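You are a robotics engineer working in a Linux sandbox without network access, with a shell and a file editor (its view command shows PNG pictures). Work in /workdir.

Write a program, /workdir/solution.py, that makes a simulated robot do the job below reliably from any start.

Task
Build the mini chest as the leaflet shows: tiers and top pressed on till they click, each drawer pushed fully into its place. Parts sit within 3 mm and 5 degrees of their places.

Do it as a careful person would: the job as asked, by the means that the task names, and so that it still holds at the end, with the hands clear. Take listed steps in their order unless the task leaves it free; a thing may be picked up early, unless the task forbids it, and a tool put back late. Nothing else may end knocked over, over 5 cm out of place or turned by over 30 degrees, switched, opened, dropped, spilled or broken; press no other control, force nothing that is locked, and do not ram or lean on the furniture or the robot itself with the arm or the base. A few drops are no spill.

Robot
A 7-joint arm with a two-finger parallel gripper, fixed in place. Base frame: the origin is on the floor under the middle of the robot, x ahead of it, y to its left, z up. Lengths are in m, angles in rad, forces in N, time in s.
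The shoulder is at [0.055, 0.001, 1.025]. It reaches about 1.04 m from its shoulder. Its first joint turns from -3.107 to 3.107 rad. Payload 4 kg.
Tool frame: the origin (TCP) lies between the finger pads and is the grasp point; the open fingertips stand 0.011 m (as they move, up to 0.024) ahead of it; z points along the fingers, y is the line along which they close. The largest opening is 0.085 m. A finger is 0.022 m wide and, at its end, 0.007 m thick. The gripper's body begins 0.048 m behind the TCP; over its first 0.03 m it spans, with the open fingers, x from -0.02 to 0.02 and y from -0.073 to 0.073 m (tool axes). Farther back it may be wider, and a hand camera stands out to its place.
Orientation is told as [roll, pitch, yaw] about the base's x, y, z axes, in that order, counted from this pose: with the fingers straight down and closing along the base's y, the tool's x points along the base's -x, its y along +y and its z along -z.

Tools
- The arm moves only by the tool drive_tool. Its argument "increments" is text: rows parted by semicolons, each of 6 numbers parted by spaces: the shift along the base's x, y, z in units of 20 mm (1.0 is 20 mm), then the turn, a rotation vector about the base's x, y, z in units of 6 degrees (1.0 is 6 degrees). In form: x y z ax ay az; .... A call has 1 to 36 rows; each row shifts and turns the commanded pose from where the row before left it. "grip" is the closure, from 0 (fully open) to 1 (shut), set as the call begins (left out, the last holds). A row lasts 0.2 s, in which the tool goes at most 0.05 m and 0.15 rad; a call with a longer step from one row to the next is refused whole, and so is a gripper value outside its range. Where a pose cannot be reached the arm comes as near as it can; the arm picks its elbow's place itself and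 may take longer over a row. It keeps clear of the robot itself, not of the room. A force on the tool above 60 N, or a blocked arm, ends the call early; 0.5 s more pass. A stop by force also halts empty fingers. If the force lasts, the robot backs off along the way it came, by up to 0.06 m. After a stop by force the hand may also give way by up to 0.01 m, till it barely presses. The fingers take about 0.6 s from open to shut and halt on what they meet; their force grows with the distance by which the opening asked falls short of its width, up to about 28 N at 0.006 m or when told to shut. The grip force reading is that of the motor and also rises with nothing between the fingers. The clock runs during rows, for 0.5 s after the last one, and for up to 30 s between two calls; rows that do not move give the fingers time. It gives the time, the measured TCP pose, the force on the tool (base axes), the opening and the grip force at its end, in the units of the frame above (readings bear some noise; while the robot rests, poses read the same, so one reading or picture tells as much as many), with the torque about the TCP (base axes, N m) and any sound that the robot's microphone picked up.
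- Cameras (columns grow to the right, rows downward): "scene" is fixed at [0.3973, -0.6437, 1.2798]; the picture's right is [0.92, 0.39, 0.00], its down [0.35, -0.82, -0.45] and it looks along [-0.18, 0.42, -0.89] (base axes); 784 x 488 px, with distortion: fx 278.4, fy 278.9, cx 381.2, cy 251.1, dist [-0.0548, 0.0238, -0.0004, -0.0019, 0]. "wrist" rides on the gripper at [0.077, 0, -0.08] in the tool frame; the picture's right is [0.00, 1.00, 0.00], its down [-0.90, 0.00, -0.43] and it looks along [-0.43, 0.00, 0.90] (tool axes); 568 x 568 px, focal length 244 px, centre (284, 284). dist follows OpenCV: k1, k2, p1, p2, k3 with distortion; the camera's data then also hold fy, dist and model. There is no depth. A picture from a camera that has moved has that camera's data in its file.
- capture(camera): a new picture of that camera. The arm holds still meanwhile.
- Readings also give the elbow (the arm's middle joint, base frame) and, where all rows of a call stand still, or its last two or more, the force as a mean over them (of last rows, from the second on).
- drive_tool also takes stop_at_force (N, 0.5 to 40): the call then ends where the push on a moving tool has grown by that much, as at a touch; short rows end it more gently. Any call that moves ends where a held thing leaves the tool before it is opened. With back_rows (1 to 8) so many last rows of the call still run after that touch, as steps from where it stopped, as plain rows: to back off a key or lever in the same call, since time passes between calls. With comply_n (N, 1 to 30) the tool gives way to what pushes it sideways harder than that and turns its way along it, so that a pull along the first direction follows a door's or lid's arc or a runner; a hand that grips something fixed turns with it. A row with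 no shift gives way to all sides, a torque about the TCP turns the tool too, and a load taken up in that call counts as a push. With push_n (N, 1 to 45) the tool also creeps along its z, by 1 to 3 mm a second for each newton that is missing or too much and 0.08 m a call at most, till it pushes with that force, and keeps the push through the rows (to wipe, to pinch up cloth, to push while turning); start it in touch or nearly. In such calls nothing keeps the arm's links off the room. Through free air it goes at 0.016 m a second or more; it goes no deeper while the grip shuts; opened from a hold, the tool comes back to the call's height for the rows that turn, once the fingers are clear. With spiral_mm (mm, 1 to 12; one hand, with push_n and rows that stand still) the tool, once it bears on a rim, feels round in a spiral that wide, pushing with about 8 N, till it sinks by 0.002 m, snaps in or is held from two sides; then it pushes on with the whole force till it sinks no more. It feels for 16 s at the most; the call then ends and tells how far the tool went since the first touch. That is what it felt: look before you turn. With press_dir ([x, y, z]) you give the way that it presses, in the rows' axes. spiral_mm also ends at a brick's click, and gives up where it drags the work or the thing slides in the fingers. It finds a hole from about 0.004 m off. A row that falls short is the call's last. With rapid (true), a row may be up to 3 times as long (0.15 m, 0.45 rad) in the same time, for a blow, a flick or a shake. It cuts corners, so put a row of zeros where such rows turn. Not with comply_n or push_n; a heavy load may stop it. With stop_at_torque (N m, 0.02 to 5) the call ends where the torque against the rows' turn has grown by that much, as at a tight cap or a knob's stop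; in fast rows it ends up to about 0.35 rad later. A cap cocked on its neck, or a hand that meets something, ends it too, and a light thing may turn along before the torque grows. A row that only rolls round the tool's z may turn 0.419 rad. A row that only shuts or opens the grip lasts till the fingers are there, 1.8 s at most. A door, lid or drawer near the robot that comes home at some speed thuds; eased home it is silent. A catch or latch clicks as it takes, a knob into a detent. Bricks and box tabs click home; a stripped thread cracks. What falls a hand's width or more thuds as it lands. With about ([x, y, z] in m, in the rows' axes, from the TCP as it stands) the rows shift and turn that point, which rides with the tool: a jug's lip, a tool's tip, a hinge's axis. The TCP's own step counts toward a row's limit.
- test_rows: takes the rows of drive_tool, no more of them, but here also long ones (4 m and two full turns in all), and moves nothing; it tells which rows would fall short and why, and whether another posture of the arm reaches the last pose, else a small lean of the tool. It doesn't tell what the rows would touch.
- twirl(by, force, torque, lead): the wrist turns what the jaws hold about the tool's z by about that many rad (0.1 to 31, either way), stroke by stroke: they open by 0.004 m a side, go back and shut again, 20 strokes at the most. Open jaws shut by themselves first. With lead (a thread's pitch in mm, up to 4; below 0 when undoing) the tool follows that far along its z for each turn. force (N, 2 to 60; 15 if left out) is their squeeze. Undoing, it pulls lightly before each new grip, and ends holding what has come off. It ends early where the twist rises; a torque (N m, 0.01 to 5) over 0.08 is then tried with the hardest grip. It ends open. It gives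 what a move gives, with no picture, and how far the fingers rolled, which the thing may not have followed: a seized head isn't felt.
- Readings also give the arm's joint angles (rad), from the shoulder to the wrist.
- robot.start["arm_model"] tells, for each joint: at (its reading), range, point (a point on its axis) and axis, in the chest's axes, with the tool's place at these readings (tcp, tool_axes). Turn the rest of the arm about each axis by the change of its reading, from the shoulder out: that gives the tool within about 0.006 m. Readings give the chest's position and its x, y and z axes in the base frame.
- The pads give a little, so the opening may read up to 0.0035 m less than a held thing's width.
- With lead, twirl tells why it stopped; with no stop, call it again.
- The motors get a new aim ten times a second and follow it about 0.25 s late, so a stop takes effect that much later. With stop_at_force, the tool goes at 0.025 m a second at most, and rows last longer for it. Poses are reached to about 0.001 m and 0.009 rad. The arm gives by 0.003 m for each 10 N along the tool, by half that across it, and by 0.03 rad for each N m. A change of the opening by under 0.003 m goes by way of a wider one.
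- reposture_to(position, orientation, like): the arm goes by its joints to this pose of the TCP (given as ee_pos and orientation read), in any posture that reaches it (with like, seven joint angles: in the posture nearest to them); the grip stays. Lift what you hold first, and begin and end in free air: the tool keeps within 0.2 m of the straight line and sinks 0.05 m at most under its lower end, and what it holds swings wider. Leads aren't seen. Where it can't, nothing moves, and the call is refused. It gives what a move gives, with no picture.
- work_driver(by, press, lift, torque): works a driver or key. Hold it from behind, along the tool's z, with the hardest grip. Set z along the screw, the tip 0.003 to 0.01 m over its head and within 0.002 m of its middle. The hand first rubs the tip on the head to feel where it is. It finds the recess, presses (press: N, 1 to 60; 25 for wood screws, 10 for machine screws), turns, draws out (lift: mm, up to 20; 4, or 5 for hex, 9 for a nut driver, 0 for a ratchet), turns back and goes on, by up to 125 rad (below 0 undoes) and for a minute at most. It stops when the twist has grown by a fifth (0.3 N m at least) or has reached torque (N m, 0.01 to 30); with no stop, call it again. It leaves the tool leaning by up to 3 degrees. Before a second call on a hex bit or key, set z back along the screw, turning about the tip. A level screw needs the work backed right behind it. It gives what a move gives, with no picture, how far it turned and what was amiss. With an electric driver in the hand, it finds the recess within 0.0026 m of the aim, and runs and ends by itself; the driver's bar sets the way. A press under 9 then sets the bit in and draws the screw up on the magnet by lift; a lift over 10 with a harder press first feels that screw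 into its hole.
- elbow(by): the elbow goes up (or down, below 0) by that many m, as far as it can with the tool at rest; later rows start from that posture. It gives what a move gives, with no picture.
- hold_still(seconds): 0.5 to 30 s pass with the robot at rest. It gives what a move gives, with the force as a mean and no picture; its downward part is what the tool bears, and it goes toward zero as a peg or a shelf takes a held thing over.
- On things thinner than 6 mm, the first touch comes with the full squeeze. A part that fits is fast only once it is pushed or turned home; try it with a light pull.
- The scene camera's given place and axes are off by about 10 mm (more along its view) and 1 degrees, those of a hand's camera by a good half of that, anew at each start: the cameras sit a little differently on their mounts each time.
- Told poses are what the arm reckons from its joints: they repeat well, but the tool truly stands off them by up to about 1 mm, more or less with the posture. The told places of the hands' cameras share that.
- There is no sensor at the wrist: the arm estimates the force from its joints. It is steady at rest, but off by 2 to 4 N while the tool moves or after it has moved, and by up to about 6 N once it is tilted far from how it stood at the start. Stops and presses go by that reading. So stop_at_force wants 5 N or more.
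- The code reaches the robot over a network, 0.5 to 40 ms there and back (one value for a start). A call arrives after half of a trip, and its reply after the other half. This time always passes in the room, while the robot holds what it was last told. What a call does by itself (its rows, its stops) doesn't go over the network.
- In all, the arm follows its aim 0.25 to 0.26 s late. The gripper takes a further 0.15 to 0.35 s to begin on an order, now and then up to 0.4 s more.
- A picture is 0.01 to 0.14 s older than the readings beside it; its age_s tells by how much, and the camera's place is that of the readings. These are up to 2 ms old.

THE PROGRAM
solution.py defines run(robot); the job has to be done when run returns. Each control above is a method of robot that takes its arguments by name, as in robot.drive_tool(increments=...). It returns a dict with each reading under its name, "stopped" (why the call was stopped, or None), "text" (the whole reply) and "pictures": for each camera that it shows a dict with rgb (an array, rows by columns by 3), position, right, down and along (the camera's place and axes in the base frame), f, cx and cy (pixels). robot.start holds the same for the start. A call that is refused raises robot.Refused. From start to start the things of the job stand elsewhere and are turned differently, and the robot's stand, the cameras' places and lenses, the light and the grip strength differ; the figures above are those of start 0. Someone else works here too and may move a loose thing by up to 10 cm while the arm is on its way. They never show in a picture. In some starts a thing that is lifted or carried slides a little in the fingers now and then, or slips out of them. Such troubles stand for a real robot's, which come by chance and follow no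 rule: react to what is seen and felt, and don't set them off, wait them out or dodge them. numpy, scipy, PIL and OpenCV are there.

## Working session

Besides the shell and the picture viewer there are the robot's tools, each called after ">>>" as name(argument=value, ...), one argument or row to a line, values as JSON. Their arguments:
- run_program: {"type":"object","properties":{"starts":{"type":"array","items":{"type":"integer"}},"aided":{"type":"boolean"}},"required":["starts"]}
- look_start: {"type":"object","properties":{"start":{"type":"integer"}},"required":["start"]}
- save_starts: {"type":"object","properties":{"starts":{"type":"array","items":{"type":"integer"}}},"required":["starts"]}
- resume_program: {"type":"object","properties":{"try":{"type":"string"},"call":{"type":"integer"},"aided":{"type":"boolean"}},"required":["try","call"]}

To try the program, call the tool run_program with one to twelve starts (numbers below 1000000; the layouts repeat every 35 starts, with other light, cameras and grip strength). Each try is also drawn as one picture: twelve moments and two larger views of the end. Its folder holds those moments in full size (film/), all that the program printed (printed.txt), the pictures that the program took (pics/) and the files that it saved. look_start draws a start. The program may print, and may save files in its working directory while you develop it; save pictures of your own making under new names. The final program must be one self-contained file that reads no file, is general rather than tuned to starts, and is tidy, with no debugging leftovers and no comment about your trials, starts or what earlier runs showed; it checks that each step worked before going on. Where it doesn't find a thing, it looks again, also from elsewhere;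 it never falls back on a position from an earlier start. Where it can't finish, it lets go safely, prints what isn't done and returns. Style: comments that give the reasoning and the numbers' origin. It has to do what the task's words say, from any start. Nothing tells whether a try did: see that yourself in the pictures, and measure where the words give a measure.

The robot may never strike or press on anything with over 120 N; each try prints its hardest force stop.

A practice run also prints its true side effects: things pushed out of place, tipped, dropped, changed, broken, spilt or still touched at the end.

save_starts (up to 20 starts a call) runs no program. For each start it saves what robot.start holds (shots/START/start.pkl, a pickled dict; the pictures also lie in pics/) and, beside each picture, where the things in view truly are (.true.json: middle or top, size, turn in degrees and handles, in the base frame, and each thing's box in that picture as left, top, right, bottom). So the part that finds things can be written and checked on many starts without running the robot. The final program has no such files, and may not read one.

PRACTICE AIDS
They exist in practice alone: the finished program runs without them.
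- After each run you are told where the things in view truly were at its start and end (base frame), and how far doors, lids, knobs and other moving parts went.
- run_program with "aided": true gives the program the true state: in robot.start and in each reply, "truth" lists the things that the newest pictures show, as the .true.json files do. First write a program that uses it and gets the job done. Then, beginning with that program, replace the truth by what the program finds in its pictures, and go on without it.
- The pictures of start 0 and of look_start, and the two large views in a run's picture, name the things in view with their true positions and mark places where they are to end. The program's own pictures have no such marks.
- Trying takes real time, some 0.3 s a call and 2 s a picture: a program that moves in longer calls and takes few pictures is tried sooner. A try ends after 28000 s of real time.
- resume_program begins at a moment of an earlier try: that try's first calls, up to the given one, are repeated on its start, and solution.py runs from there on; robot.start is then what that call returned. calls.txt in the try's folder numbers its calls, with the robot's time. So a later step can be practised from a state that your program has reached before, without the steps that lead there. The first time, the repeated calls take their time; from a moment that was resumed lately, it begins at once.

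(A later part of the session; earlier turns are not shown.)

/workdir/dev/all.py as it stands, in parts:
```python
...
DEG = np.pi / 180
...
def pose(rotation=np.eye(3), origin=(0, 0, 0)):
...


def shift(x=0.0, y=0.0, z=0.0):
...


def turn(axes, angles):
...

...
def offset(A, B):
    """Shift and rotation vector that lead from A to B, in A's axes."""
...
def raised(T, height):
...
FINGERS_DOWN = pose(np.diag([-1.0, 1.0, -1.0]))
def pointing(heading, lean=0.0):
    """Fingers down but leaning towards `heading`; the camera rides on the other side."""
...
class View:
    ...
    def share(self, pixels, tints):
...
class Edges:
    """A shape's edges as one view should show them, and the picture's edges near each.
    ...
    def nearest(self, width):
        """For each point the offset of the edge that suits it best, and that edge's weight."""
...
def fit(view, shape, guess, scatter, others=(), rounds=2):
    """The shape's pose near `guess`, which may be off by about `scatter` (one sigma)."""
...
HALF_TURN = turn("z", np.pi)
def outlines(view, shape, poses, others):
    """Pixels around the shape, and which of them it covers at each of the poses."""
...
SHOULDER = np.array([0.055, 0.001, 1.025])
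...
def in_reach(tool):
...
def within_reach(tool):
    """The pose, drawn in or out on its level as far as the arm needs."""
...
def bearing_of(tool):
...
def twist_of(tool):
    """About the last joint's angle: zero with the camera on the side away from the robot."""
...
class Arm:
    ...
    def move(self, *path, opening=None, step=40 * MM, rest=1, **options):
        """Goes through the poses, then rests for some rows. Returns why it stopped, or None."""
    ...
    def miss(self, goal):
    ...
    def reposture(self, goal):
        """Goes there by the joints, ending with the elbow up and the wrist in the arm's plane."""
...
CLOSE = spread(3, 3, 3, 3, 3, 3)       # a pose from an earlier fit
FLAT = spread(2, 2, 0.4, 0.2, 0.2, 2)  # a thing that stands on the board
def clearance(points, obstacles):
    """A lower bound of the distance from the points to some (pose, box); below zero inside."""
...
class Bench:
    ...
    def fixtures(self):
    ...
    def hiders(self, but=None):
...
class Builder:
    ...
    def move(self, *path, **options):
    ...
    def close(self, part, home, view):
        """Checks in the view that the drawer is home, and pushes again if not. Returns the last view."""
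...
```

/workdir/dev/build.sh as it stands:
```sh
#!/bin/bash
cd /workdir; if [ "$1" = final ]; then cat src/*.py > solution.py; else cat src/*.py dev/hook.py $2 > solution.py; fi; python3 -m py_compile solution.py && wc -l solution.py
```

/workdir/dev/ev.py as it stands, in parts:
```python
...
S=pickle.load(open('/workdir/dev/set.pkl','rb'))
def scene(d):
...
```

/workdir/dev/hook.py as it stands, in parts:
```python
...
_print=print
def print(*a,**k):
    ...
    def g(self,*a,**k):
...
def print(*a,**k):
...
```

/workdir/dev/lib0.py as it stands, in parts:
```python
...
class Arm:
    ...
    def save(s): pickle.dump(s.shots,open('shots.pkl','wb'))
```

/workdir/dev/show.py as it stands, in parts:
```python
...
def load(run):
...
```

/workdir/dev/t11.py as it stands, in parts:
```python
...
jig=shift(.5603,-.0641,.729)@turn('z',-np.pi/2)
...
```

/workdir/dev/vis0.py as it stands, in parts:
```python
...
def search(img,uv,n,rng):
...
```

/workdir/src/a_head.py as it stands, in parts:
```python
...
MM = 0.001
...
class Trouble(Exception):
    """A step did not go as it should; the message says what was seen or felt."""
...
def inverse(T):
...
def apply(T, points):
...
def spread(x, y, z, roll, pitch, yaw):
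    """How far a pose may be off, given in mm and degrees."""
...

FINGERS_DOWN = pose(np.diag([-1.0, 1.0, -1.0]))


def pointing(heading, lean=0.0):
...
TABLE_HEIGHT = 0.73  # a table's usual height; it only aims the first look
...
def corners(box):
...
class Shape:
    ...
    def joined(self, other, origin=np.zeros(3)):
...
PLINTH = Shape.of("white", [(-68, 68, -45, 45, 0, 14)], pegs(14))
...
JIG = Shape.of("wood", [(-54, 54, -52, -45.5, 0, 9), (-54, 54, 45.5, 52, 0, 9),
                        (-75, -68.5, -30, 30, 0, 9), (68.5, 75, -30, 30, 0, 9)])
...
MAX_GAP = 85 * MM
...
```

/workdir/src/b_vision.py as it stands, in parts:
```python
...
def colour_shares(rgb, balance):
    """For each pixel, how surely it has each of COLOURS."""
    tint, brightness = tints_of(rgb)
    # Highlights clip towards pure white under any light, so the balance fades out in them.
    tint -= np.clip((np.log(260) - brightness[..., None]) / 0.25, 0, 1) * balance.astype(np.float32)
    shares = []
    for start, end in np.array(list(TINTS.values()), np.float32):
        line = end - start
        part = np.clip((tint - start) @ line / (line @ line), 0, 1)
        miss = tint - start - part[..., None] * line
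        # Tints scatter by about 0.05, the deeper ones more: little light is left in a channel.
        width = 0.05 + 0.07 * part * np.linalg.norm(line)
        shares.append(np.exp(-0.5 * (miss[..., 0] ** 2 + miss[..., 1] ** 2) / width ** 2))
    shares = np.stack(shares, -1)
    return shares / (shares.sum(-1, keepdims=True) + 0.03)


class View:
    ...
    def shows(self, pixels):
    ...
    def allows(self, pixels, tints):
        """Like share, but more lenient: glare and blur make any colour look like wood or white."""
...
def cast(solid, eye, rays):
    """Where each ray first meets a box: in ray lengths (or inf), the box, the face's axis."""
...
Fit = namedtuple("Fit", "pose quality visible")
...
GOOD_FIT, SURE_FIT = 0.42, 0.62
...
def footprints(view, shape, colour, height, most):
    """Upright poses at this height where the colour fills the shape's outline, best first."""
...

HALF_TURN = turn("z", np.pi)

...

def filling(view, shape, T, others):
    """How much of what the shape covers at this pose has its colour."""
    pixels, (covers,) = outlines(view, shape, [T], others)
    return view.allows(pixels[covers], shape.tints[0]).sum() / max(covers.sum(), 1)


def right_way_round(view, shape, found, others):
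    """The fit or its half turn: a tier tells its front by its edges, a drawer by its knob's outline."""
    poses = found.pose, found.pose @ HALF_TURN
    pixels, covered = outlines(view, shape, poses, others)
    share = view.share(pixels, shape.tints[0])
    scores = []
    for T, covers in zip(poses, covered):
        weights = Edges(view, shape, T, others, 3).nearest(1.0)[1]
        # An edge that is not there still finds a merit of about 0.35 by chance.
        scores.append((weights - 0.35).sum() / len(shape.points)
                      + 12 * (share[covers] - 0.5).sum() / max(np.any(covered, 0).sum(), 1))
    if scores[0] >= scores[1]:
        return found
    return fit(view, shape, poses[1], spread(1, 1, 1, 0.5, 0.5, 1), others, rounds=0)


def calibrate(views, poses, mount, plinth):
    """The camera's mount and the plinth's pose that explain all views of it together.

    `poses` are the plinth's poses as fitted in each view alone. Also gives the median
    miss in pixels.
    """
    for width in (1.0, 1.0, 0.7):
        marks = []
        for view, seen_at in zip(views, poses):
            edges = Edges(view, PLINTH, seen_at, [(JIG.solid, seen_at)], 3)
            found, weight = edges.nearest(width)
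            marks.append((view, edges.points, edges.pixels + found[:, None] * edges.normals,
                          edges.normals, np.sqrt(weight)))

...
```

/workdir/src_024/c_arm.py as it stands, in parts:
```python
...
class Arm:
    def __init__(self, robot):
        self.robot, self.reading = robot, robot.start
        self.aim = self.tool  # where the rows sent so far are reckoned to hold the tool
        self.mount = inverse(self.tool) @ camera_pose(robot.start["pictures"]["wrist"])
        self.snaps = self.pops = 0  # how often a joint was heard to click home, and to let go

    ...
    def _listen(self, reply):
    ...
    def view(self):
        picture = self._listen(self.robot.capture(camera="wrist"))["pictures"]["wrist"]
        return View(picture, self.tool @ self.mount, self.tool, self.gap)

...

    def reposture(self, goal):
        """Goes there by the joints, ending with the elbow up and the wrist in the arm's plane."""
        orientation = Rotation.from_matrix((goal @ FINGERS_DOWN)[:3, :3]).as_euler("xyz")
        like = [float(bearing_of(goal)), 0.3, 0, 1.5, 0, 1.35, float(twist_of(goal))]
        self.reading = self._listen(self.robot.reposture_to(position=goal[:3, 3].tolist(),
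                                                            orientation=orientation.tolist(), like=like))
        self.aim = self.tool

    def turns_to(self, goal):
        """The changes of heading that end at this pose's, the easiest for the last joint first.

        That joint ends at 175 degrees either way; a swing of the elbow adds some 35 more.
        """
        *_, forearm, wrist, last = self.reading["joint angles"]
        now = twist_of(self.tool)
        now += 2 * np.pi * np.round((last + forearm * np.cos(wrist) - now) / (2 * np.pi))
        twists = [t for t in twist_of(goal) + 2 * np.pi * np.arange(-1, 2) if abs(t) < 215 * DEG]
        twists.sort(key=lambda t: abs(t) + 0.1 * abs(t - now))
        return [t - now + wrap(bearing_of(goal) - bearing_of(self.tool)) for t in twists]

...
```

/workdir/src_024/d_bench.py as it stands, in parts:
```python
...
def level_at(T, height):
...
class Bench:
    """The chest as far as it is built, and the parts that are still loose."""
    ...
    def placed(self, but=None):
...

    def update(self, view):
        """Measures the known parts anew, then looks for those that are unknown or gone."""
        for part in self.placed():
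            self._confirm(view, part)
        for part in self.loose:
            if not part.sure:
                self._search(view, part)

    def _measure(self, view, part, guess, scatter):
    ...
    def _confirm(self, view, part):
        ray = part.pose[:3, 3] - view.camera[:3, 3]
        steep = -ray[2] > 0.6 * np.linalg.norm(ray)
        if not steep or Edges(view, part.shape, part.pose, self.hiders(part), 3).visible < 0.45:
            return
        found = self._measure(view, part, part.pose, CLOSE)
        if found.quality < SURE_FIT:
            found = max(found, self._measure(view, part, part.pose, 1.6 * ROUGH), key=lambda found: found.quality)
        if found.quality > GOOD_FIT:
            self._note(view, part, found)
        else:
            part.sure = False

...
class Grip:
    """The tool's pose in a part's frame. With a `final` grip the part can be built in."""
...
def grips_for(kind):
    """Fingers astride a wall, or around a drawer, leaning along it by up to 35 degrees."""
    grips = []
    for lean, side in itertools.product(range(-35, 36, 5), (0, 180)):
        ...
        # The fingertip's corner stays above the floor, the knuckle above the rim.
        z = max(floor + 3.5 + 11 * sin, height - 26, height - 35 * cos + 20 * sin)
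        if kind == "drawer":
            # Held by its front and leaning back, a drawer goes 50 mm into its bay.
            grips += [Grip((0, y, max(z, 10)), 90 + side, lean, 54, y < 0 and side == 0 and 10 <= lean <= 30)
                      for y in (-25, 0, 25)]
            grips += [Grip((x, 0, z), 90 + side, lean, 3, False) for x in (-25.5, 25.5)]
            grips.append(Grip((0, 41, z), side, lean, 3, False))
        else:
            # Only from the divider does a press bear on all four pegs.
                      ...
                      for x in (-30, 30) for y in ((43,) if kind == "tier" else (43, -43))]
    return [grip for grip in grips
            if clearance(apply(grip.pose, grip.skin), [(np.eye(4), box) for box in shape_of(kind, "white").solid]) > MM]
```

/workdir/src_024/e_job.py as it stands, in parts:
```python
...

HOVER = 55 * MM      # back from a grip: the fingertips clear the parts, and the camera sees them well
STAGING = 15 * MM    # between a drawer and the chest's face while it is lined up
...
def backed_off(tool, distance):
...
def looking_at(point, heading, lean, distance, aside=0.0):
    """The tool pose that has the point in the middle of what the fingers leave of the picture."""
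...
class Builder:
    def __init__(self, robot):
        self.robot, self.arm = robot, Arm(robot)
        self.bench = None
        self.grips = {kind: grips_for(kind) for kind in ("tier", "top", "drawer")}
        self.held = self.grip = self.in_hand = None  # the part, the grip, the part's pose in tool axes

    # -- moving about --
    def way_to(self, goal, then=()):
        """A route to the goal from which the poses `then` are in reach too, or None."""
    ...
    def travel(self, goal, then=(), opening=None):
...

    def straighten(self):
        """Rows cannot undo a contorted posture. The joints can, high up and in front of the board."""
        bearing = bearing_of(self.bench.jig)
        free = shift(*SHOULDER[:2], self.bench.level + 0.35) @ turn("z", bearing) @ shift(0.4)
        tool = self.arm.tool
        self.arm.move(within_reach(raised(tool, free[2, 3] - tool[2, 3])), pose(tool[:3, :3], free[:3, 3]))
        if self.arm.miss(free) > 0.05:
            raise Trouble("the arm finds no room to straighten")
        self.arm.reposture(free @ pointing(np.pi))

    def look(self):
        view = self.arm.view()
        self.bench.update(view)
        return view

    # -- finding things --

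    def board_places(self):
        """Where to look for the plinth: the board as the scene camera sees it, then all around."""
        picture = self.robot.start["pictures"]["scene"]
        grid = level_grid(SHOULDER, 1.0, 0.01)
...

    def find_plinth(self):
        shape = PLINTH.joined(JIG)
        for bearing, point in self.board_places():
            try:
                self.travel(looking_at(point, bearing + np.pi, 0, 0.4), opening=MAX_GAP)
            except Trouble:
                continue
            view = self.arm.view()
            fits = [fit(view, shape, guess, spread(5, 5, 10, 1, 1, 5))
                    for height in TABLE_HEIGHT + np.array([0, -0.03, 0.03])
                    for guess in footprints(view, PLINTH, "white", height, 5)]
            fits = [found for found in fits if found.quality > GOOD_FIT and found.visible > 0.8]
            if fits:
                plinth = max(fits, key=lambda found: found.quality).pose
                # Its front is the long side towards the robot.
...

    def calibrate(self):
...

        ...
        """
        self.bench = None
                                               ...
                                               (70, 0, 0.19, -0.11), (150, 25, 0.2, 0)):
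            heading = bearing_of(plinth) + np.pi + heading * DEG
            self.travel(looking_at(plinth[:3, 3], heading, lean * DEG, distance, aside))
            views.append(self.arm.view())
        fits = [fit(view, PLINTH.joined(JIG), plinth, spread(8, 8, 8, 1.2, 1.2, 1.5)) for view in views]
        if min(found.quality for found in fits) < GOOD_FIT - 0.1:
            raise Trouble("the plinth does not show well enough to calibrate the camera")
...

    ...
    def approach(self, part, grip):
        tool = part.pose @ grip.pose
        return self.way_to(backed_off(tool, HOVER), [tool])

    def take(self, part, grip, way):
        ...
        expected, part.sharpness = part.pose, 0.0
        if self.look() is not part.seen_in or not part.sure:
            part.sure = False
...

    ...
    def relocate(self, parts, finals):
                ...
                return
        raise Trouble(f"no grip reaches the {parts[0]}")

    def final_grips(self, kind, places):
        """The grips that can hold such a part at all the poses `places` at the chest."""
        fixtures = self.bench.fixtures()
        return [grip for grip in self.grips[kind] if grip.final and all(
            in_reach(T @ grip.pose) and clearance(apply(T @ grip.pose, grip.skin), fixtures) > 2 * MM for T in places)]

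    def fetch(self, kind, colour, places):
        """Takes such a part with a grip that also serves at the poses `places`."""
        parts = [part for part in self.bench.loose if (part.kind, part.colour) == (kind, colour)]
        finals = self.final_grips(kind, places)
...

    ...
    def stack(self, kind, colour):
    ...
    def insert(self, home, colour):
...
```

View /workdir/dev/a.jpg

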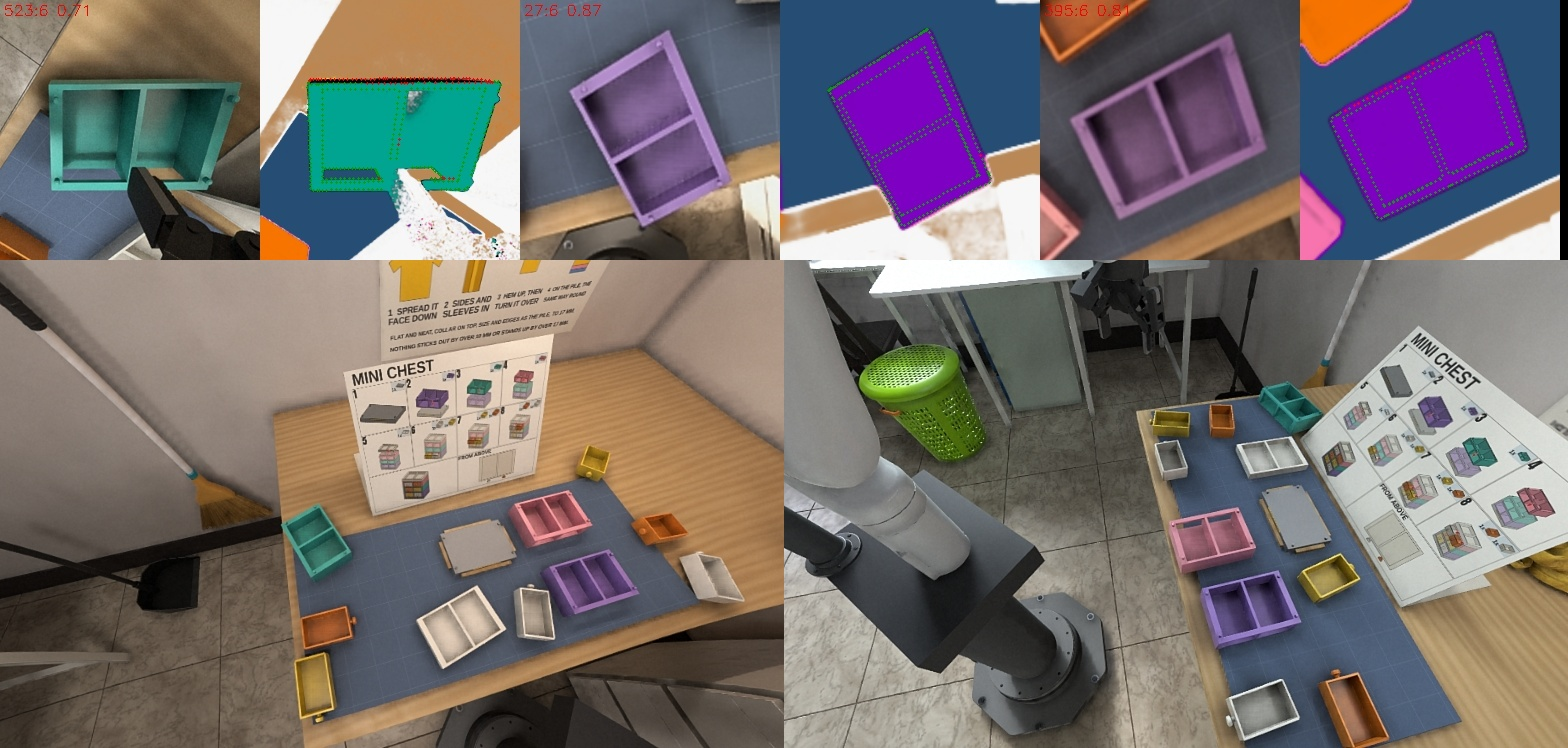

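```bash
cd /workdir; export OMP_NUM_THREADS=1 OPENBLAS_NUM_THREADS=1; cat > dev/fr.py <<'E'
exec(open('/workdir/dev/ev.py').read().split("def one")[0])
def one(n):
    d=S[n]; v,b=scene(d); out=[]
    for j,p in enumerate(b.loose):
        T=p.pose; ray=T[:3,3]-v.camera[:3,3]; dist=np.linalg.norm(ray); o=b.hiders(p)
        if p.kind=='top' or -ray[2]<.6*dist or Edges(v,p.shape,T,o,3).visible<.45: continue
        sc=CLOSE if p.tilt else FLAT
        f1=fit(v,p.shape,T@HALF_TURN,sc,o); f2=fit(v,p.shape,f1.pose@HALF_TURN,sc,o,rounds=1)
        s=lambda P:(Edges(v,p.shape,P,o,3).nearest(1.)[1]-.35).sum()/len(p.shape.points)
        pixels,covered=outlines(v,p.shape,(f2.pose,f2.pose@HALF_TURN),o); share=v.share(pixels,p.shape.tints[0])
        ol=[(share[c]-.5).sum()/max(np.any(covered,0).sum(),1) for c in covered]
        out.append((n,j,p.kind=='tier',dist,f2.visible,s(f2.pose),s(f2.pose@HALF_TURN),s(f1.pose@HALF_TURN),s(f1.pose),ol[0]-ol[1]))
    return out
with mp.Pool(2) as P: R=np.array(sum(P.map(one,range(len(S)),8),[]))
np.save('/workdir/dev/fr.npy',R)
for tier in (0,1):
    for lo,hi in ((0,.25),(.25,.35),(.35,1)):
        X=R[(R[:,2]==tier)&(R[:,3]>lo)&(R[:,3]<hi)&(R[:,4]>.8)]; pc=lambda x:np.round(np.percentile(x,[0,2,10,50]),3)
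        print('tier' if tier else 'drawer',lo,hi,len(X),'wrongfit',pc(X[:,7]-X[:,8]),'best-best',pc(X[:,5]-X[:,8]),'both',pc((X[:,5]-X[:,6]+X[:,7]-X[:,8])/2))
E
python3 dev/fr.py
```

```text
drawer 0 0.25 144 wrongfit [0.009 0.011 0.019 0.036] best-best [0.008 0.013 0.021 0.039] both [0.01  0.012 0.02  0.036]
drawer 0.25 0.35 231 wrongfit [0.012 0.017 0.032 0.059] best-best [0.014 0.019 0.034 0.06 ] both [0.012 0.017 0.033 0.06 ]
drawer 0.35 1 237 wrongfit [0.01  0.015 0.025 0.046] best-best [0.012 0.017 0.025 0.047] both [0.012 0.016 0.025 0.046]
tier 0 0.25 71 wrongfit [-0.152  0.008  0.098  0.147] best-best [0.079 0.094 0.101 0.15 ] both [-0.006  0.063  0.099  0.149]
tier 0.25 0.35 32 wrongfit [0.016 0.029 0.051 0.105] best-best [0.018 0.03  0.051 0.109] both [0.018 0.029 0.052 0.108]
tier 0.35 1 78 wrongfit [-0.128 -0.104  0.034  0.113] best-best [0.002 0.021 0.045 0.121] both [0.002 0.008 0.039 0.117]
```

```bash
cd /workdir; for s in 7 8 10; do echo == $s; cut -c1-190 runs/024_start$s/log.txt | grep -v "meas\|OUT\|chest q" | grep -B5 -A4 "found no way there" | head -24; done; grep -h -B4 REPOSTURE runs/024_start1[2-6]/log.txt | grep -o "q \[[^]]*\]\|REPOS" | tr '\n' ' '; grep -l "elbow" runs/*/calls.txt | head
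```

```text
== 7
 296.0   test True 0.2s
 299.3   move 5 {'opening': 0.085, 'rest': 2} at [   0.  -100.3  201.1] err [ 0.1 -0.  -0.3] F [1.9 0.4 0.4] gap 0.0848 q [-1.2 -2.3 -0.6 -0.5]   2.9s
 299.3 view 27
 299.3 STEP right drawer of row 1 cpu 24 wall 424
 301.7   move 2 {} at [ -26.2 -129.9  350.1] err [-0.3 -0.   0.1] F [ 1.8 -0.6  0.8] gap 0.0848 q [-1.8 -2.7 -1.  -0.2]   2.0s
 301.7 PRINT right drawer of row 1: it found no way there; nothing moved
 302.9   move 2 {} at [ -26.1 -129.9  350.1] err [-0.2 -0.   0.1] F [ 1.3 -0.4 -0.4] gap 0.0848 q [-1.8 -2.7 -1.  -0.2]   1.0s
 315.0 REPOSTURE [-1.044, 0.211, -0.059, 1.517, 0.009, 1.417, 0.003] None 1
 315.0   test True 1.0s
 315.0   test True 0.2s
== 8
 279.5   test True 0.2s
 283.0   move 5 {'opening': 0.085, 'rest': 2} at [ -0.5 -98.7 201.2] err [-0.2  0.3 -0. ] F [ 0.3 -1.7  0.4] gap 0.0853 q [-1.  -2.4 -0.6 -0.6]   2.9s
 283.0 view 27
 283.0 STEP left drawer of row 2 cpu 21 wall 415
 285.6   move 2 {} at [ -16.5 -174.6  349.4] err [-0.2 -0.5 -0.6] F [ 1.  -1.7 -1. ] gap 0.0853 q [-1.8 -2.8 -1.  -0.2]   2.5s
 285.6 PRINT left drawer of row 2: it found no way there; nothing moved
 286.8   move 2 {} at [ -15.9 -174.2  350.6] err [ 0.3 -0.1  0.6] F [ 1.2 -1.5 -1.2] gap 0.0853 q [-1.8 -2.7 -1.  -0.3]   1.0s
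 286.8 PRINT left drawer of row 2: it found no way there; nothing moved
 288.0   move 2 {} at [ -16.1 -174.2  349.6] err [ 0.2 -0.1 -0.4] F [ 2.3 -1.3 -1. ] gap 0.0853 q [-1.8 -2.7 -1.  -0.4]   1.3s
 288.0 PRINT left drawer of row 2: it found no way there; nothing moved
 289.2   move 2 {} at [ -15.9 -174.1  349.7] err [ 0.4 -0.  -0.3] F [ 2.3 -1.  -1. ] gap 0.0853 q [-1.8 -2.7 -1.  -0.4]   1.0s
 299.9 REPOSTURE [-0.962, 0.208, -0.091, 1.52, 0.021, 1.414, -0.009] None 0
 299.9   test True 0.3s
 303.9   move 10 {'opening': 0.085, 'rest': 2} at [ 165.2 -266.2  219.1] err [ 0.  -0.4 -0.9] F [ 1.3 -0.4 -0.7] gap 0.0853 q [ 0.1 -0.   1.   0.7]   3.7s
== 10
 260.3   test True 0.2s
 262.9   move 5 {'opening': 0.085, 'rest': 2} at [ -0.5 -99.7 200.8] err [-0.3  0.  -0.4] F [-1.8  1.   0. ] gap 0.0852 q [-1.  -2.3 -0.7 -0.7]   2.2s
 262.9 view 31
 262.9 STEP right drawer of row 1 cpu 24 wall 407
 266.1   move 2 {} at [  -1.6 -221.4  350.3] err [0.5 0.6 0.3] F [-1.7  1.8  0.2] gap 0.0852 q [-1.8 -2.7 -1.  -0.4]   2.6s
 266.1 PRINT right drawer of row 1: it found no way there; nothing moved
 267.2   move 2 {} at [  -2.1 -222.2  350.2] err [-0.  -0.1  0.2] F [-1.8  1.8 -0.5] gap 0.0852 q [-1.8 -2.7 -1.  -0.4]   0.9s
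 276.2 REPOSTURE [-0.878, 0.208, -0.094, 1.524, 0.021, 1.41, -0.01] None 0
 276.2   test True 0.3s
 276.2   test True 0.2s
q [-1.8  0.9  1.3  1.7] REPOS q [-1.8  0.6  1.1  2.5] REPOS q [ 2.1  2.9 -1.   0.3] REPOS q [-1.8  0.8  1.3  1.8] REPOS q [-1.8  0.5  1.   2.6] REPOS q [ 2.1 -0.5  1.1 -2.6] REPOS q [ 0.7 -1.1  1.3 -1.2] q [ 0.6 -0.3  0.9 -2.4] REPOS q [-1.7  0.8  1.2  1.8] REPOS q [ 1.  -0.8  1.3 -2.4] q [ 1.1 -0.8  1.4 -2.4] q [ 1.4 -0.4  1.5 -2.5] REPOS q [-1.8  0.8  1.2  1.8] REPOS q [ 1.1 -0.9  1.5 -2.5] q [ 1.1 -0.9  1.6 -2.6] q [ 1.4 -0.4  1.5 -2.5] REPOS 
```

```bash
cd /workdir; grep -n "reposture" runs/024_start8/calls.txt | cut -c1-200; grep -n "reposture" runs/024_start12/calls.txt | cut -c1-100; sed -n 1,5p runs/024_start8/calls.txt | cut -c1-150; cat dev/x4.py | head -30
```

```text
17:17 39.4 s reposture_to
136:136 240.9 s reposture_to
167:167 299.9 s reposture_to
17:17 40.4 s reposture_to
98:98 176.1 s reposture_to
152:152 271.5 s reposture_to
1 0.7 s test_rows
2 5.0 s drive_tool
3 5.0 s capture
4 6.5 s test_rows
5 9.8 s drive_tool
def run(robot):
    Arm.move=_mv
    robot.start["pictures"]=robot.capture(camera="wrist")["pictures"]; arm=Arm(robot); f=open('x.txt','w')
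    C=shift(.611,-.1145,.729)@turn('z',-89.7*DEG); R=C[:3,:3]
    def mv(tag,*p,**k):
        arm.heard=''; s=arm.move(*p,**k); r=arm.reading
        _print(tag,'at',np.round(apply(inverse(C),arm.tool[:3,3])*1000,1),'err',np.round(R.T@(arm.tool[:3,3]-p[-1][:3,3])*1000,1),'F',np.round(R.T@r['ft_force'],1),arm.heard.upper(),s or '',file=f); f.flush()
        return arm.heard
    def T(x,y,z): return C@shift(x*MM,y*MM,z*MM)@pointing(np.pi/2,30*DEG)@shift(11*MM,0,-tip_ahead(0))
    mv('near',T(-30,-75,200),opening=0)
    for row in (2,1,0):
        z=17+40*row+24.4+4
        mv('near',T(-30,-70,z+5)); mv('near',T(-30,-48,z+4))
        for dz in (1,-1,-3,-5,-7): mv('knob%d'%row,T(-30,-48,z+dz))
        mv('near',T(-30,-48,z+4)); mv('near',T(-30,-70,z+5))
    f.close()
```

```bash
cd /workdir; awk '$2>=282 && $2<=286' runs/024_start8/calls.txt; grep CAL runs/024_start8/log.txt; cat > dev/x5.py <<'E'
def run(robot):
    Arm.move=_mv
    robot.start["pictures"]=robot.capture(camera="wrist")["pictures"]; arm=Arm(robot); f=open('x.txt','w')
    def say(t): _print(t,np.round(arm.reading['joint angles'],2),np.round(arm.tool[:3,3],3),arm.reading['time'],arm.reading['stopped'],file=f); f.flush()
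    say('start'); bearing=bearing_of(arm.tool); q0=list(arm.reading['joint angles'])
    for lean,r in ((40,.45),(50,.48),(30,.42)):
        free=shift(*SHOULDER[:2],.729+.35)@turn('z',bearing)@shift(r)
        tool=arm.tool; tw=twist_of(tool)
        up=within_reach(raised(tool,free[2,3]-tool[2,3]))
        out=free@turn('y',-lean*DEG)@pointing(np.pi+tw)
        arm.move(up,out); say('leaned %d miss %.3f'%(lean,arm.miss(out))); q1=list(arm.reading['joint angles'])
        for k in range(3):
            try: arm.reposture(free@pointing(np.pi,-lean*DEG)); say('ok'); break
            except robot.Refused as e: _print('refused',e,file=f)
        o=Rotation.from_matrix((out@FINGERS_DOWN)[:3,:3]).as_euler('xyz')
        try: arm.reading=robot.reposture_to(position=out[:3,3].tolist(),orientation=o.tolist(),like=q1); arm.aim=arm.tool; say('back')
        except robot.Refused as e: _print('refused back',e,file=f)
    arm.reading=robot.elbow(by=.3); arm.aim=arm.tool; say('elbow')
    f.close()
E
dev/build.sh dev dev/x5.py
```

```text
161 283.0 s drive_tool
162 283.0 s capture
163 285.6 s drive_tool
  24.1 CAL (421.3 -442.0 727.9 | 0.0 0.0 -135.1) (-4.1 3.2 6.5 | 0.6 0.0 0.5)
1607 solution.py
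```

>>> resume_program(
  try="024_start8",
  call=162,
)

```text
start 8: the program ran to its end; ended at 345 s after 11 calls; force stops 0; side effects: none; picture: runs/025_start8/film.png
truly, at the start (base frame, m): little yellow drawer middle [0.17, -0.42, 0.744], turned -161.0 degrees; little white drawer middle [0.404, -0.241, 0.744], turned 57.0 degrees; little orange drawer middle [0.594, -0.156, 0.744], turned -45.0 degrees; little yellow drawer middle [0.486, -0.104, 0.744], turned -90.0 degrees; little white drawer middle [0.059, -0.531, 0.744], turned 59.0 degrees; little orange drawer middle [0.287, -0.772, 0.74], turned 33.0 degrees; purple drawer tier middle [0.3, -0.319, 0.752], turned -36.0 degrees; teal drawer tier middle [0.673, -0.252, 0.752], turned -7.0 degrees; pink drawer tier middle [0.109, -0.676, 0.752], turned 33.0 degrees; trinket top middle [0.545, -0.339, 0.738], turned -45.0 degrees; hand vacuum power button middle [-0.389, -0.43, 1.052], slid to -0.0 (shut 0.0, open 0.002); hand vacuum middle [-0.453, -0.381, 0.976], turned -37.0 degrees
truly, at the end (base frame, m): little yellow drawer middle [0.17, -0.42, 0.744], turned -161.0 degrees; little white drawer middle [0.404, -0.241, 0.744], turned 57.0 degrees; little orange drawer middle [0.594, -0.156, 0.744], turned -45.0 degrees; little yellow drawer middle [0.438, -0.416, 0.761], turned -135.0 degrees; little white drawer middle [0.395, -0.459, 0.761], turned -136.0 degrees; little orange drawer middle [0.287, -0.772, 0.74], turned 33.0 degrees; purple drawer tier middle [0.421, -0.442, 0.766], turned -135.0 degrees; teal drawer tier middle [0.421, -0.442, 0.806], turned -135.0 degrees; pink drawer tier middle [0.421, -0.442, 0.846], turned -135.0 degrees; trinket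 top middle [0.421, -0.442, 0.872], turned 45.0 degrees; blue project board middle [0.378, -0.399, 0.729], turned -135.0 degrees; drawer plinth middle [0.421, -0.442, 0.739], turned -135.0 degrees
truly, parts that move: hand vacuum power button slides from 0 (shut) to 2 (open) mm: -0 at the start, -0 to -0 on the way, -0 at the end
```

```bash
cd /workdir; cat runs/025_start8/x.txt
```

```text
start [-1.69  0.5  -1.03  1.98 -2.35 -0.61 -0.59] [ 0.352 -0.372  0.929] 283.0 None
leaned 40 miss 0.001 [-2.63  0.27 -1.91  2.06 -2.46 -0.56 -0.47] [ 0.322 -0.361  1.078] 285.3 None
ok [-0.14 -0.16  0.71  2.1   0.31  0.47 -0.29] [ 0.322 -0.362  1.079] 294.0 None
back [-2.58  0.31 -1.9   2.06 -2.37 -0.59 -0.55] [ 0.322 -0.362  1.079] 302.4 None
leaned 50 miss 0.000 [-2.66  0.17 -1.82  2.17 -2.18 -0.22 -0.77] [ 0.339 -0.386  1.079] 303.8 None
ok [ 0.15 -0.17  0.98  2.22  0.94  0.22 -0.89] [ 0.339 -0.386  1.079] 313.5 None
back [-2.62  0.2  -1.8   2.17 -2.09 -0.25 -0.85] [ 0.34  -0.386  1.079] 322.9 None
leaned 30 miss 0.000 [-2.44  0.4  -1.9   1.95 -2.44 -0.9  -0.58] [ 0.304 -0.338  1.079] 324.6 None
ok [-1.12 -0.09 -0.14  1.97 -0.05  0.74  0.07] [ 0.304 -0.337  1.079] 333.4 None
back [-2.41  0.43 -1.91  1.95 -2.39 -0.93 -0.62] [ 0.304 -0.337  1.079] 343.7 None
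elbow [-2.68  0.22 -1.92  1.95 -2.74 -0.78 -0.27] [ 0.304 -0.338  1.079] 345.3 None
```

```bash
cd /workdir; python3 - <<'E'
def sub(p,*pairs):
    s=open(p).read()
    for a,b in pairs:
        if isinstance(a,tuple):
            i=s.index(a[0]); j=s.index(a[1],i); s=s[:i]+b+s[j:]
        else:
            assert s.count(a)==1,(p,a,s.count(a)); s=s.replace(a,b)
    open(p,'w').write(s)
open('dev/sub.py','w').write('''def sub(p,*pairs):
    p='/workdir/src/'+p; s=open(p).read()
    for a,b in pairs:
        if isinstance(a,tuple):
            i=s.index(a[0]); j=s.index(a[1],i); s=s[:i]+b+s[j:]
        else:
            assert s.count(a)==1,(p,a,s.count(a)); s=s.replace(a,b)
    open(p,'w').write(s)
''')
sub('src/b_vision.py',
(('HALF_TURN = turn','def calibrate'),'''def filling(view, shape, T, others):
    """How much of what the shape covers at this pose has its colour."""
    around = view.pixels(apply(T, corners(shape.bounds)))
    low, high = np.clip([around.min(0), around.max(0)], 0, view.covered.shape[::-1])
    pixels = np.stack(np.meshgrid(*np.linspace(low, high, 40).T), -1).reshape(-1, 2)
    pixels = pixels[view.shows(pixels)]
    rays = np.c_[(pixels - view.centre) / view.focus, np.ones(len(pixels))]

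    def depth(solid, place):
        back = inverse(place) @ view.camera
        return cast(solid, back[:3, 3], rays @ back[:3, :3].T)[0]

    covers = depth(shape.solid, T) < np.min([np.full(len(rays), np.inf), *[depth(*other) for other in others]], 0)
    return view.allows(pixels[covers], shape.tints[0]).sum() / max(covers.sum(), 1)


def right_way_round(view, shape, found, others):
    """The fit or its half turn: a tier tells its front by its rail, a drawer by its knob."""
    def support(T):
        # An edge that is not there still finds a merit of about 0.35 by chance.
        return (Edges(view, shape, T, others, 3).nearest(1.0)[1] - 0.35).sum() / len(shape.points)

    turned = fit(view, shape, found.pose @ HALF_TURN, spread(2, 2, 1, 0.5, 0.5, 1), others, rounds=1)
    # A knob that shows is worth 0.01 or more; with less, the view cannot tell.
    return turned if support(turned.pose) > support(found.pose) + 0.005 else found


def plinth_in(view, guesses):
    """The best fit of the plinth in its jig. Its front is the long side towards the robot."""
    fits = [fit(view, PLINTH.joined(JIG), guess, spread(7, 7, 10, 1.2, 1.2, 4)) for guess in guesses]
    best = max(fits, key=lambda found: found.quality * found.visible, default=Fit(np.eye(4), 0.0, 0.0))
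    return best if best.pose[:2, 1] @ best.pose[:2, 3] > 0 else best._replace(pose=best.pose @ HALF_TURN)


'''))
sub('src/a_head.py',('FINGERS_DOWN = pose(np.diag([-1.0, 1.0, -1.0]))\n','FINGERS_DOWN = pose(np.diag([-1.0, 1.0, -1.0]))\nHALF_TURN = turn("z", np.pi)\n'))
sub('src/c_arm.py',
('''        self.snaps = self.pops = 0''','''        self.balance = None  # the camera's white balance, once a view of the board has given it
        self.snaps = self.pops = 0'''),
('self.tool @ self.mount, self.tool, self.gap)','self.tool @ self.mount, self.tool, self.gap, self.balance)'),
(('    def reposture','    def turns_to'),'''    def reposture(self, goal):
        """Goes there by the joints, ending with the elbow up and the wrist in the arm's plane."""
        orientation = Rotation.from_matrix((goal @ FINGERS_DOWN)[:3, :3]).as_euler("xyz")
        like = [float(bearing_of(goal)), 0.3, 0, 1.5, 0, 1.35, float(twist_of(goal))]
        try:
            self.reading = self._listen(self.robot.reposture_to(position=goal[:3, 3].tolist(),
                                                                orientation=orientation.tolist(), like=like))
        except self.robot.Refused:
            return False
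        self.aim = self.tool
        return True

'''))
sub('src/d_bench.py',
(('    def update(self, view):','        for part in self.loose:\n            if not part.sure'),'''    def update(self, view, wanted=None):
        """Measures anew the known parts that show well, then looks for those that are unknown or gone."""
        for part in self.placed():
            ray = part.pose[:3, 3] - view.camera[:3, 3]
            steep = -ray[2] > 0.6 * np.linalg.norm(ray)
            if part is wanted or steep and Edges(view, part.shape, part.pose, self.hiders(part), 3).visible > 0.45:
                self._confirm(view, part)
'''),
('''        ray = part.pose[:3, 3] - view.camera[:3, 3]
        steep = -ray[2] > 0.6 * np.linalg.norm(ray)
        if not steep or Edges(view, part.shape, part.pose, self.hiders(part), 3).visible < 0.45:
            return
        found = self._measure(view, part, part.pose, CLOSE)''','''        found = self._measure(view, part, part.pose, CLOSE)'''),
('''            # Held by its front and leaning back, a drawer goes 50 mm into its bay.
            grips += [Grip((0, y, max(z, 10)), 90 + side, lean, 54, y < 0 and side == 0 and 10 <= lean <= 30)
                      for y in (-25, 0, 25)]
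''','''            grips += [Grip((0, y, max(z, 10)), 90 + side, lean, 54, False) for y in (-25, 0, 25)]
'''),
('''    return [grip for grip in grips
''','''    if kind == "drawer":
        # Held by its front, a drawer goes 50 mm into its bay. The lower the bay, the more the hand
        # has to lean to clear the chest; the nearer the chest, the less the arm lets it.
        grips += [Grip((0, y, 8 + 0.14 * lean), 90, lean, 54, True)
                  for y in (-25, -30) for lean in np.arange(10, 31, 2.5)]
    return [grip for grip in grips
'''))
sub('src/e_job.py',
('HOVER = 55 * MM      # back from a grip:','HOVER = 55 * MM      # above a grip:'),
(('    def straighten','    # -- finding things'),'''    def straighten(self):
        """Rows cannot undo a contorted posture. The joints can, high up and in front of the board.

        With the fingers leaning outwards the wrist is nearly straight, so it flips with little swing.
        """
        free = shift(*SHOULDER[:2], self.bench.level + 0.35) @ turn("z", bearing_of(self.bench.jig)) @ shift(0.43)
        tool = self.arm.tool
        self.arm.move(within_reach(raised(tool, free[2, 3] - tool[2, 3])), rest=0)
        for lean in np.array([30, 40, 35, 50]) * DEG:
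            outwards = free @ turn("y", -lean)
            self.arm.move(outwards @ pointing(np.pi + twist_of(tool)))
            if self.arm.miss(free) < 0.05 and self.arm.reposture(outwards @ pointing(np.pi)):
                return

    def look(self, wanted=None):
        view = self.arm.view()
        self.bench.update(view, wanted)
        return view

'''),
(('    def find_plinth','    def calibrate'),'''    def find_plinth(self):
        for bearing, point in self.board_places():
            try:
                self.travel(looking_at(point, bearing + np.pi, 0, 0.4), opening=MAX_GAP)
            except Trouble:
                continue
            view = self.arm.view()
            found = plinth_in(view, [guess for height in TABLE_HEIGHT + np.array([0, -0.03, 0.03])
                                     for guess in footprints(view, PLINTH, "white", height, 5)])
            if found.quality > GOOD_FIT and found.visible > 0.8:
                return view, level_at(found.pose, found.pose[2, 3])
        raise Trouble("the plinth is nowhere to be seen")

'''),
('''        self.bench = None
        first, plinth = self.find_plinth()
        self.bench = Bench(plinth)
''','''        self.bench = self.arm.balance = None
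        first, plinth = self.find_plinth()
        self.bench, self.arm.balance = Bench(plinth), first.balance
'''),
('''            heading = bearing_of(plinth) + np.pi + heading * DEG
''','''            heading = bearing_of(plinth) + np.pi + (heading + self.chance.uniform(-10, 10)) * DEG
'''),
('''        fits = [fit(view, PLINTH.joined(JIG), plinth, spread(8, 8, 8, 1.2, 1.2, 1.5)) for view in views]
''','''        fits = [plinth_in(view, [plinth, *footprints(view, PLINTH, "white", plinth[2, 3], 3)]) for view in views]
'''),
('''        self.bench = None
        self.grips =''','''        self.bench = None
        self.chance = np.random.default_rng(0)  # lets a second attempt differ from the first
        self.grips ='''),
('self.way_to(backed_off(tool, HOVER), [tool])','self.way_to(within_reach(raised(tool, HOVER)), [tool])'),
('if self.look() is not part.seen_in or not part.sure:','if self.look(part) is not part.seen_in or not part.sure:'),
('''        raise Trouble(f"no grip reaches the {parts[0]}")''','''        for part in parts:
            part.sure = False
        raise Trouble(f"no grip reaches the {parts[0]}")'''),
)
E
sed -i 's/max(floor + 3.5 + 11 \* sin, height - 26/max(floor + 3.5 + 11 * sin, height - 26/' src/d_bench.py
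export OMP_NUM_THREADS=1 OPENBLAS_NUM_THREADS=1
python3 - <<'E'
exec(open('/workdir/dev/util.py').read())
for lean in range(10,31,5):
    sin,cos=np.sin(lean*DEG),np.cos(lean*DEG); print(lean,round(max(3+3.5+11*sin,30-26,30-35*cos+20*sin,10),1),8+.14*lean)
print(sum(g.final for g in grips_for('drawer')),len(grips_for('drawer')))
E
python3 dev/t11.py | sed 's/np.float64//g' | sed -n 2,19p; python3 dev/ev.py v
```

```text
10 10 9.4
15 10 10.1
20 10.3 10.8
25 11.1 11.5
30 12.0 12.2
18 194
0 -1 10 [((0.327), (28.7)), ((0.391), (-16.5))]
0 -1 12 [((0.313), (28.5)), ((0.377), (-14.5))]
0 -1 15 [((0.299), (28.4)), ((0.363), (-12.7))]
0 -1 18 [((0.285), (28.2)), ((0.349), (-7.9))]
0 -1 20 [((0.271), (28.1)), ((0.335), (-2.9))]
0 -1 22 [((0.257), (27.9)), ((0.321), (2.0))]
0 -1 25 [((0.243), (27.8)), ((0.307), (7.0))]
0 -1 28 [((0.23), (27.6)), ((0.294), (9.2))]
0 -1 30 [((0.217), (27.5)), ((0.281), (9.6))]
0 -1 10 [((0.322), (28.7)), ((0.386), (-16.5))]
0 -1 12 [((0.308), (28.5)), ((0.372), (-12.6))]
0 -1 15 [((0.294), (28.4)), ((0.358), (-7.7))]
0 -1 18 [((0.28), (28.2)), ((0.344), (-2.9))]
0 -1 20 [((0.266), (28.1)), ((0.33), (2.1))]
0 -1 22 [((0.252), (27.9)), ((0.316), (7.0))]
0 -1 25 [((0.238), (27.8)), ((0.302), (12.0))]
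0 -1 28 [((0.225), (27.6)), ((0.289), (14.2))]
0 -1 30 [((0.212), (27.5)), ((0.276), (14.6))]
n 1197 lost 2 flip 1 off 1 q pct [0.65 0.69 0.71 0.75 0.79] 111s
172 5 014_start6 6 orange drawer tilt 0 d 0.46 q 0.73 vis 0.57   [ 3. -5.  8.]
365 7 024_start15 8 pink tier tilt 0 d 0.33 q 0.74 vis 0.69  FLIP 
406 2 024_start16 12 orange drawer tilt 0 d 0.25 q 0.00 vis 0.00 LOST  
409 2 024_start16 17 orange drawer tilt 0 d 0.22 q 0.00 vis 0.00 LOST  
```

```bash
cd /workdir; export OMP_NUM_THREADS=1 OPENBLAS_NUM_THREADS=1; python3 - <<'E'
import sys; sys.path.insert(0,'dev')
from sub import sub
sub('b_vision.py',('keepdims=True) + 0.03)','keepdims=True) + 0.002)'))
sub('e_job.py',(('        fixtures = self.bench.fixtures()\n        return [grip for grip','    def fetch'),'''        fixtures = self.bench.fixtures()
        rooms = {grip: min(clearance(apply(T @ grip.pose, grip.skin), fixtures) for T in places)
                 for grip in self.grips[kind] if grip.final and all(in_reach(T @ grip.pose) for T in places)}
        least = 4 * MM if max(rooms.values(), default=0) > 4 * MM else 1.5 * MM
        return [grip for grip, room in rooms.items() if room > least]

'''))
E
python3 dev/ev.py v
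cat > dev/t9.py <<'E'
import sys; sys.argv=['x']; __name__='m'
exec(open('/workdir/dev/show.py').read())
import re
for run in sorted(glob.glob('/workdir/runs/024*'))+sorted(glob.glob('/workdir/runs/014*')):
    V,get=load(run); views=[get(i) for i in range(5)]; view=views[0]; mount=inverse(V[0]['tool'])@V[0]['camera']
    found = plinth_in(view, [guess for height in TABLE_HEIGHT + np.array([0, -0.03, 0.03]) for guess in footprints(view, PLINTH, "white", height, 5)])
    plinth=level_at(found.pose,found.pose[2,3])
    fits = [plinth_in(view, [plinth, *footprints(view, PLINTH, "white", plinth[2, 3], 3)]) for view in views]
    m,p,miss=calibrate(views,[f.pose for f in fits],mount,plinth)
    c=re.search(r'CAL .*',open(run+'/log.txt').read())
    print(run[-11:],'%.2f'%found.quality,np.round([f.quality for f in fits],2),'%.2f'%miss,np.round(p[:3,3]*1e3,1),np.round(offset(mount,m)*np.r_[1e3,1e3,1e3,57,57,57],1),c and c.group(0))
E
python3 dev/t9.py
```

```text
n 1197 lost 0 flip 2 off 1 q pct [0.68 0.71 0.74 0.78 0.82] 103s
172 5 014_start6 6 orange drawer tilt 0 d 0.46 q 0.76 vis 0.57   [ 3. -5.  8.]
283 0 024_start13 8 yellow drawer tilt 0 d 0.45 q 0.72 vis 0.73  FLIP 
365 7 024_start15 8 pink tier tilt 0 d 0.33 q 0.78 vis 0.69  FLIP 
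024_start10 0.67 [0.66 0.62 0.6  0.55 0.49] 0.20 [ 491.6 -442.1  727.6] [-1.2 -2.3 -4.4 -0.3  0.4 -0.4] CAL (491.6 -442.1 727.6 | 0.0 0.0 -134.9) (-1.3 -2.3 -4.4 | -0.3 0.4 -0.4)
024_start11 0.66 [0.66 0.66 0.6  0.63 0.61] 0.19 [560.3 -64.2 729.1] [-2.6  3.4  2.8  1.2 -0.1  0.3] CAL (560.3 -64.1 729.0 | 0.0 0.0 -89.9) (-2.6 3.3 2.8 | 1.2 -0.1 0.3)
024_start12 0.74 [0.73 0.65 0.6  0.6  0.56] 0.20 [ 491.7 -371.4  728.2] [ 3.6  4.8 -3.8 -0.3 -0.6  0.2] CAL (491.7 -371.4 728.2 | 0.0 0.0 -135.0) (3.6 4.8 -3.8 | -0.3 -0.6 0.2)
024_start13 0.69 [0.69 0.63 0.61 0.64 0.58] 0.21 [ 527.7 -406.4  727.5] [ 2.9  5.6 -1.9 -0.4  0.3 -0.2] CAL (527.6 -406.5 727.6 | 0.0 0.0 -134.8) (3.0 5.7 -2.0 | -0.4 0.3 -0.1)
024_start14 0.54 [0.53 0.55 0.56 0.54 0.46] 0.15 [ 491.4 -512.9  728.3] [-3.1 -3.1 -1.3 -0.1 -0.2  0.3] CAL (491.4 -512.9 728.3 | 0.0 0.0 -135.2) (-3.0 -3.1 -1.3 | -0.1 -0.2 0.3)
024_start15 0.73 [0.73 0.53 0.6  0.64 0.49] 0.21 [ 385.7 -477.5  728. ] [  6.8  -1.9 -14.4   0.5  -0.2   0.2] CAL (385.7 -477.5 728.0 | 0.0 0.0 -135.2) (6.8 -2.0 -14.4 | 0.5 -0.2 0.2)
024_start16 0.57 [0.57 0.48 0.48 0.54 0.41] 0.20 [ 421.1 -512.9  728. ] [ -3.   -2.3 -16.7   0.7   0.3  -0.5] CAL (421.1 -513.0 727.9 | 0.0 0.0 -135.0) (-2.9 -2.4 -16.7 | 0.7 0.3 -0.5)
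/024_start2 0.62 [0.62 0.59 0.58 0.62 0.48] 0.23 [ 527.1 -477.5  727.8] [-1.3 -1.8 -9.2 -0.1 -0.1  0.4] CAL (527.1 -477.5 727.9 | 0.0 0.0 -134.9) (-1.3 -1.8 -9.2 | -0.1 -0.1 0.4)
/024_start5 0.59 [0.59 0.51 0.55 0.5  0.5 ] 0.17 [ 386.5 -406.4  729.3] [-1.7  0.4 -3.  -0.3  0.2  0. ] CAL (386.6 -406.3 729.3 | 0.0 0.0 -135.0) (-1.6 0.5 -3.0 | -0.3 0.2 -0.0)
/024_start7 0.70 [0.7  0.57 0.6  0.6  0.59] 0.20 [ 350.8 -441.8  727.5] [ 0.3  4.5 -1.7 -0.8 -0.6 -0. ] CAL (350.8 -441.7 727.5 | 0.0 0.0 -135.0) (0.3 4.6 -1.6 | -0.8 -0.6 -0.0)
/024_start8 0.64 [0.64 0.57 0.56 0.6  0.58] 0.19 [ 421.3 -442.   727.9] [-4.   3.2  6.5  0.6  0.   0.5] CAL (421.3 -442.0 727.9 | 0.0 0.0 -135.1) (-4.1 3.2 6.5 | 0.6 0.0 0.5)
/024_start9 0.74 [0.74 0.53 0.61 0.6  0.66] 0.16 [ 421.  -512.9  728.1] [ 6.   3.  16.5 -0.2 -0.7 -0.3] None
/014_start1 0.59 [0.59 0.57 0.6  0.55 0.58] 0.18 [ 456.5 -406.7  726.9] [ 5.5  2.   3.5 -0.2  0.3 -0. ] CAL (456.4 -406.8 726.9 | 0.0 0.0 -135.0) (5.5 2.0 3.5 | -0.2 0.3 -0.0)
/014_start2 0.63 [0.63 0.6  0.6  0.62 0.48] 0.19 [ 527.2 -477.4  728.2] [-1.  -1.3 -9.2 -0.  -0.1  0.3] CAL (527.2 -477.4 728.2 | 0.0 0.0 -134.8) (-1.0 -1.3 -9.2 | -0.0 -0.1 0.3)
/014_start3 0.77 [0.77 0.59 0.63 0.6  0.54] 0.20 [ 421.4 -441.6  727.7] [ 0.7  0.9 -3.8 -0.   0.6 -0.1] CAL (421.4 -441.6 727.7 | 0.0 0.0 -134.8) (0.6 0.9 -3.8 | -0.0 0.7 -0.1)
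/014_start4 0.62 [0.62 0.53 0.54 0.54 0.5 ] 0.18 [ 456.  -477.5  727.7] [  2.    4.6 -14.   -0.1  -0.    0. ] CAL (456.1 -477.4 727.6 | 0.0 0.0 -135.0) (1.9 4.6 -13.9 | -0.1 -0.0 -0.0)
/014_start5 0.60 [0.6  0.5  0.55 0.5  0.43] 0.19 [ 386.5 -406.2  729.7] [-1.8  1.  -3.1 -0.2  0.2 -0.1] CAL (386.5 -406.1 729.7 | 0.0 0.0 -134.9) (-1.9 1.0 -3.1 | -0.2 0.2 -0.1)
/014_start6 0.69 [0.69 0.5  0.6  0.65 0.6 ] 0.19 [ 610.3 -115.6  728.2] [ 4.2  1.8 -4.3  0.5  0.2  0.1] CAL (610.3 -115.6 728.3 | 0.0 0.0 -90.1) (4.2 2.0 -4.2 | 0.5 0.2 0.1)
```

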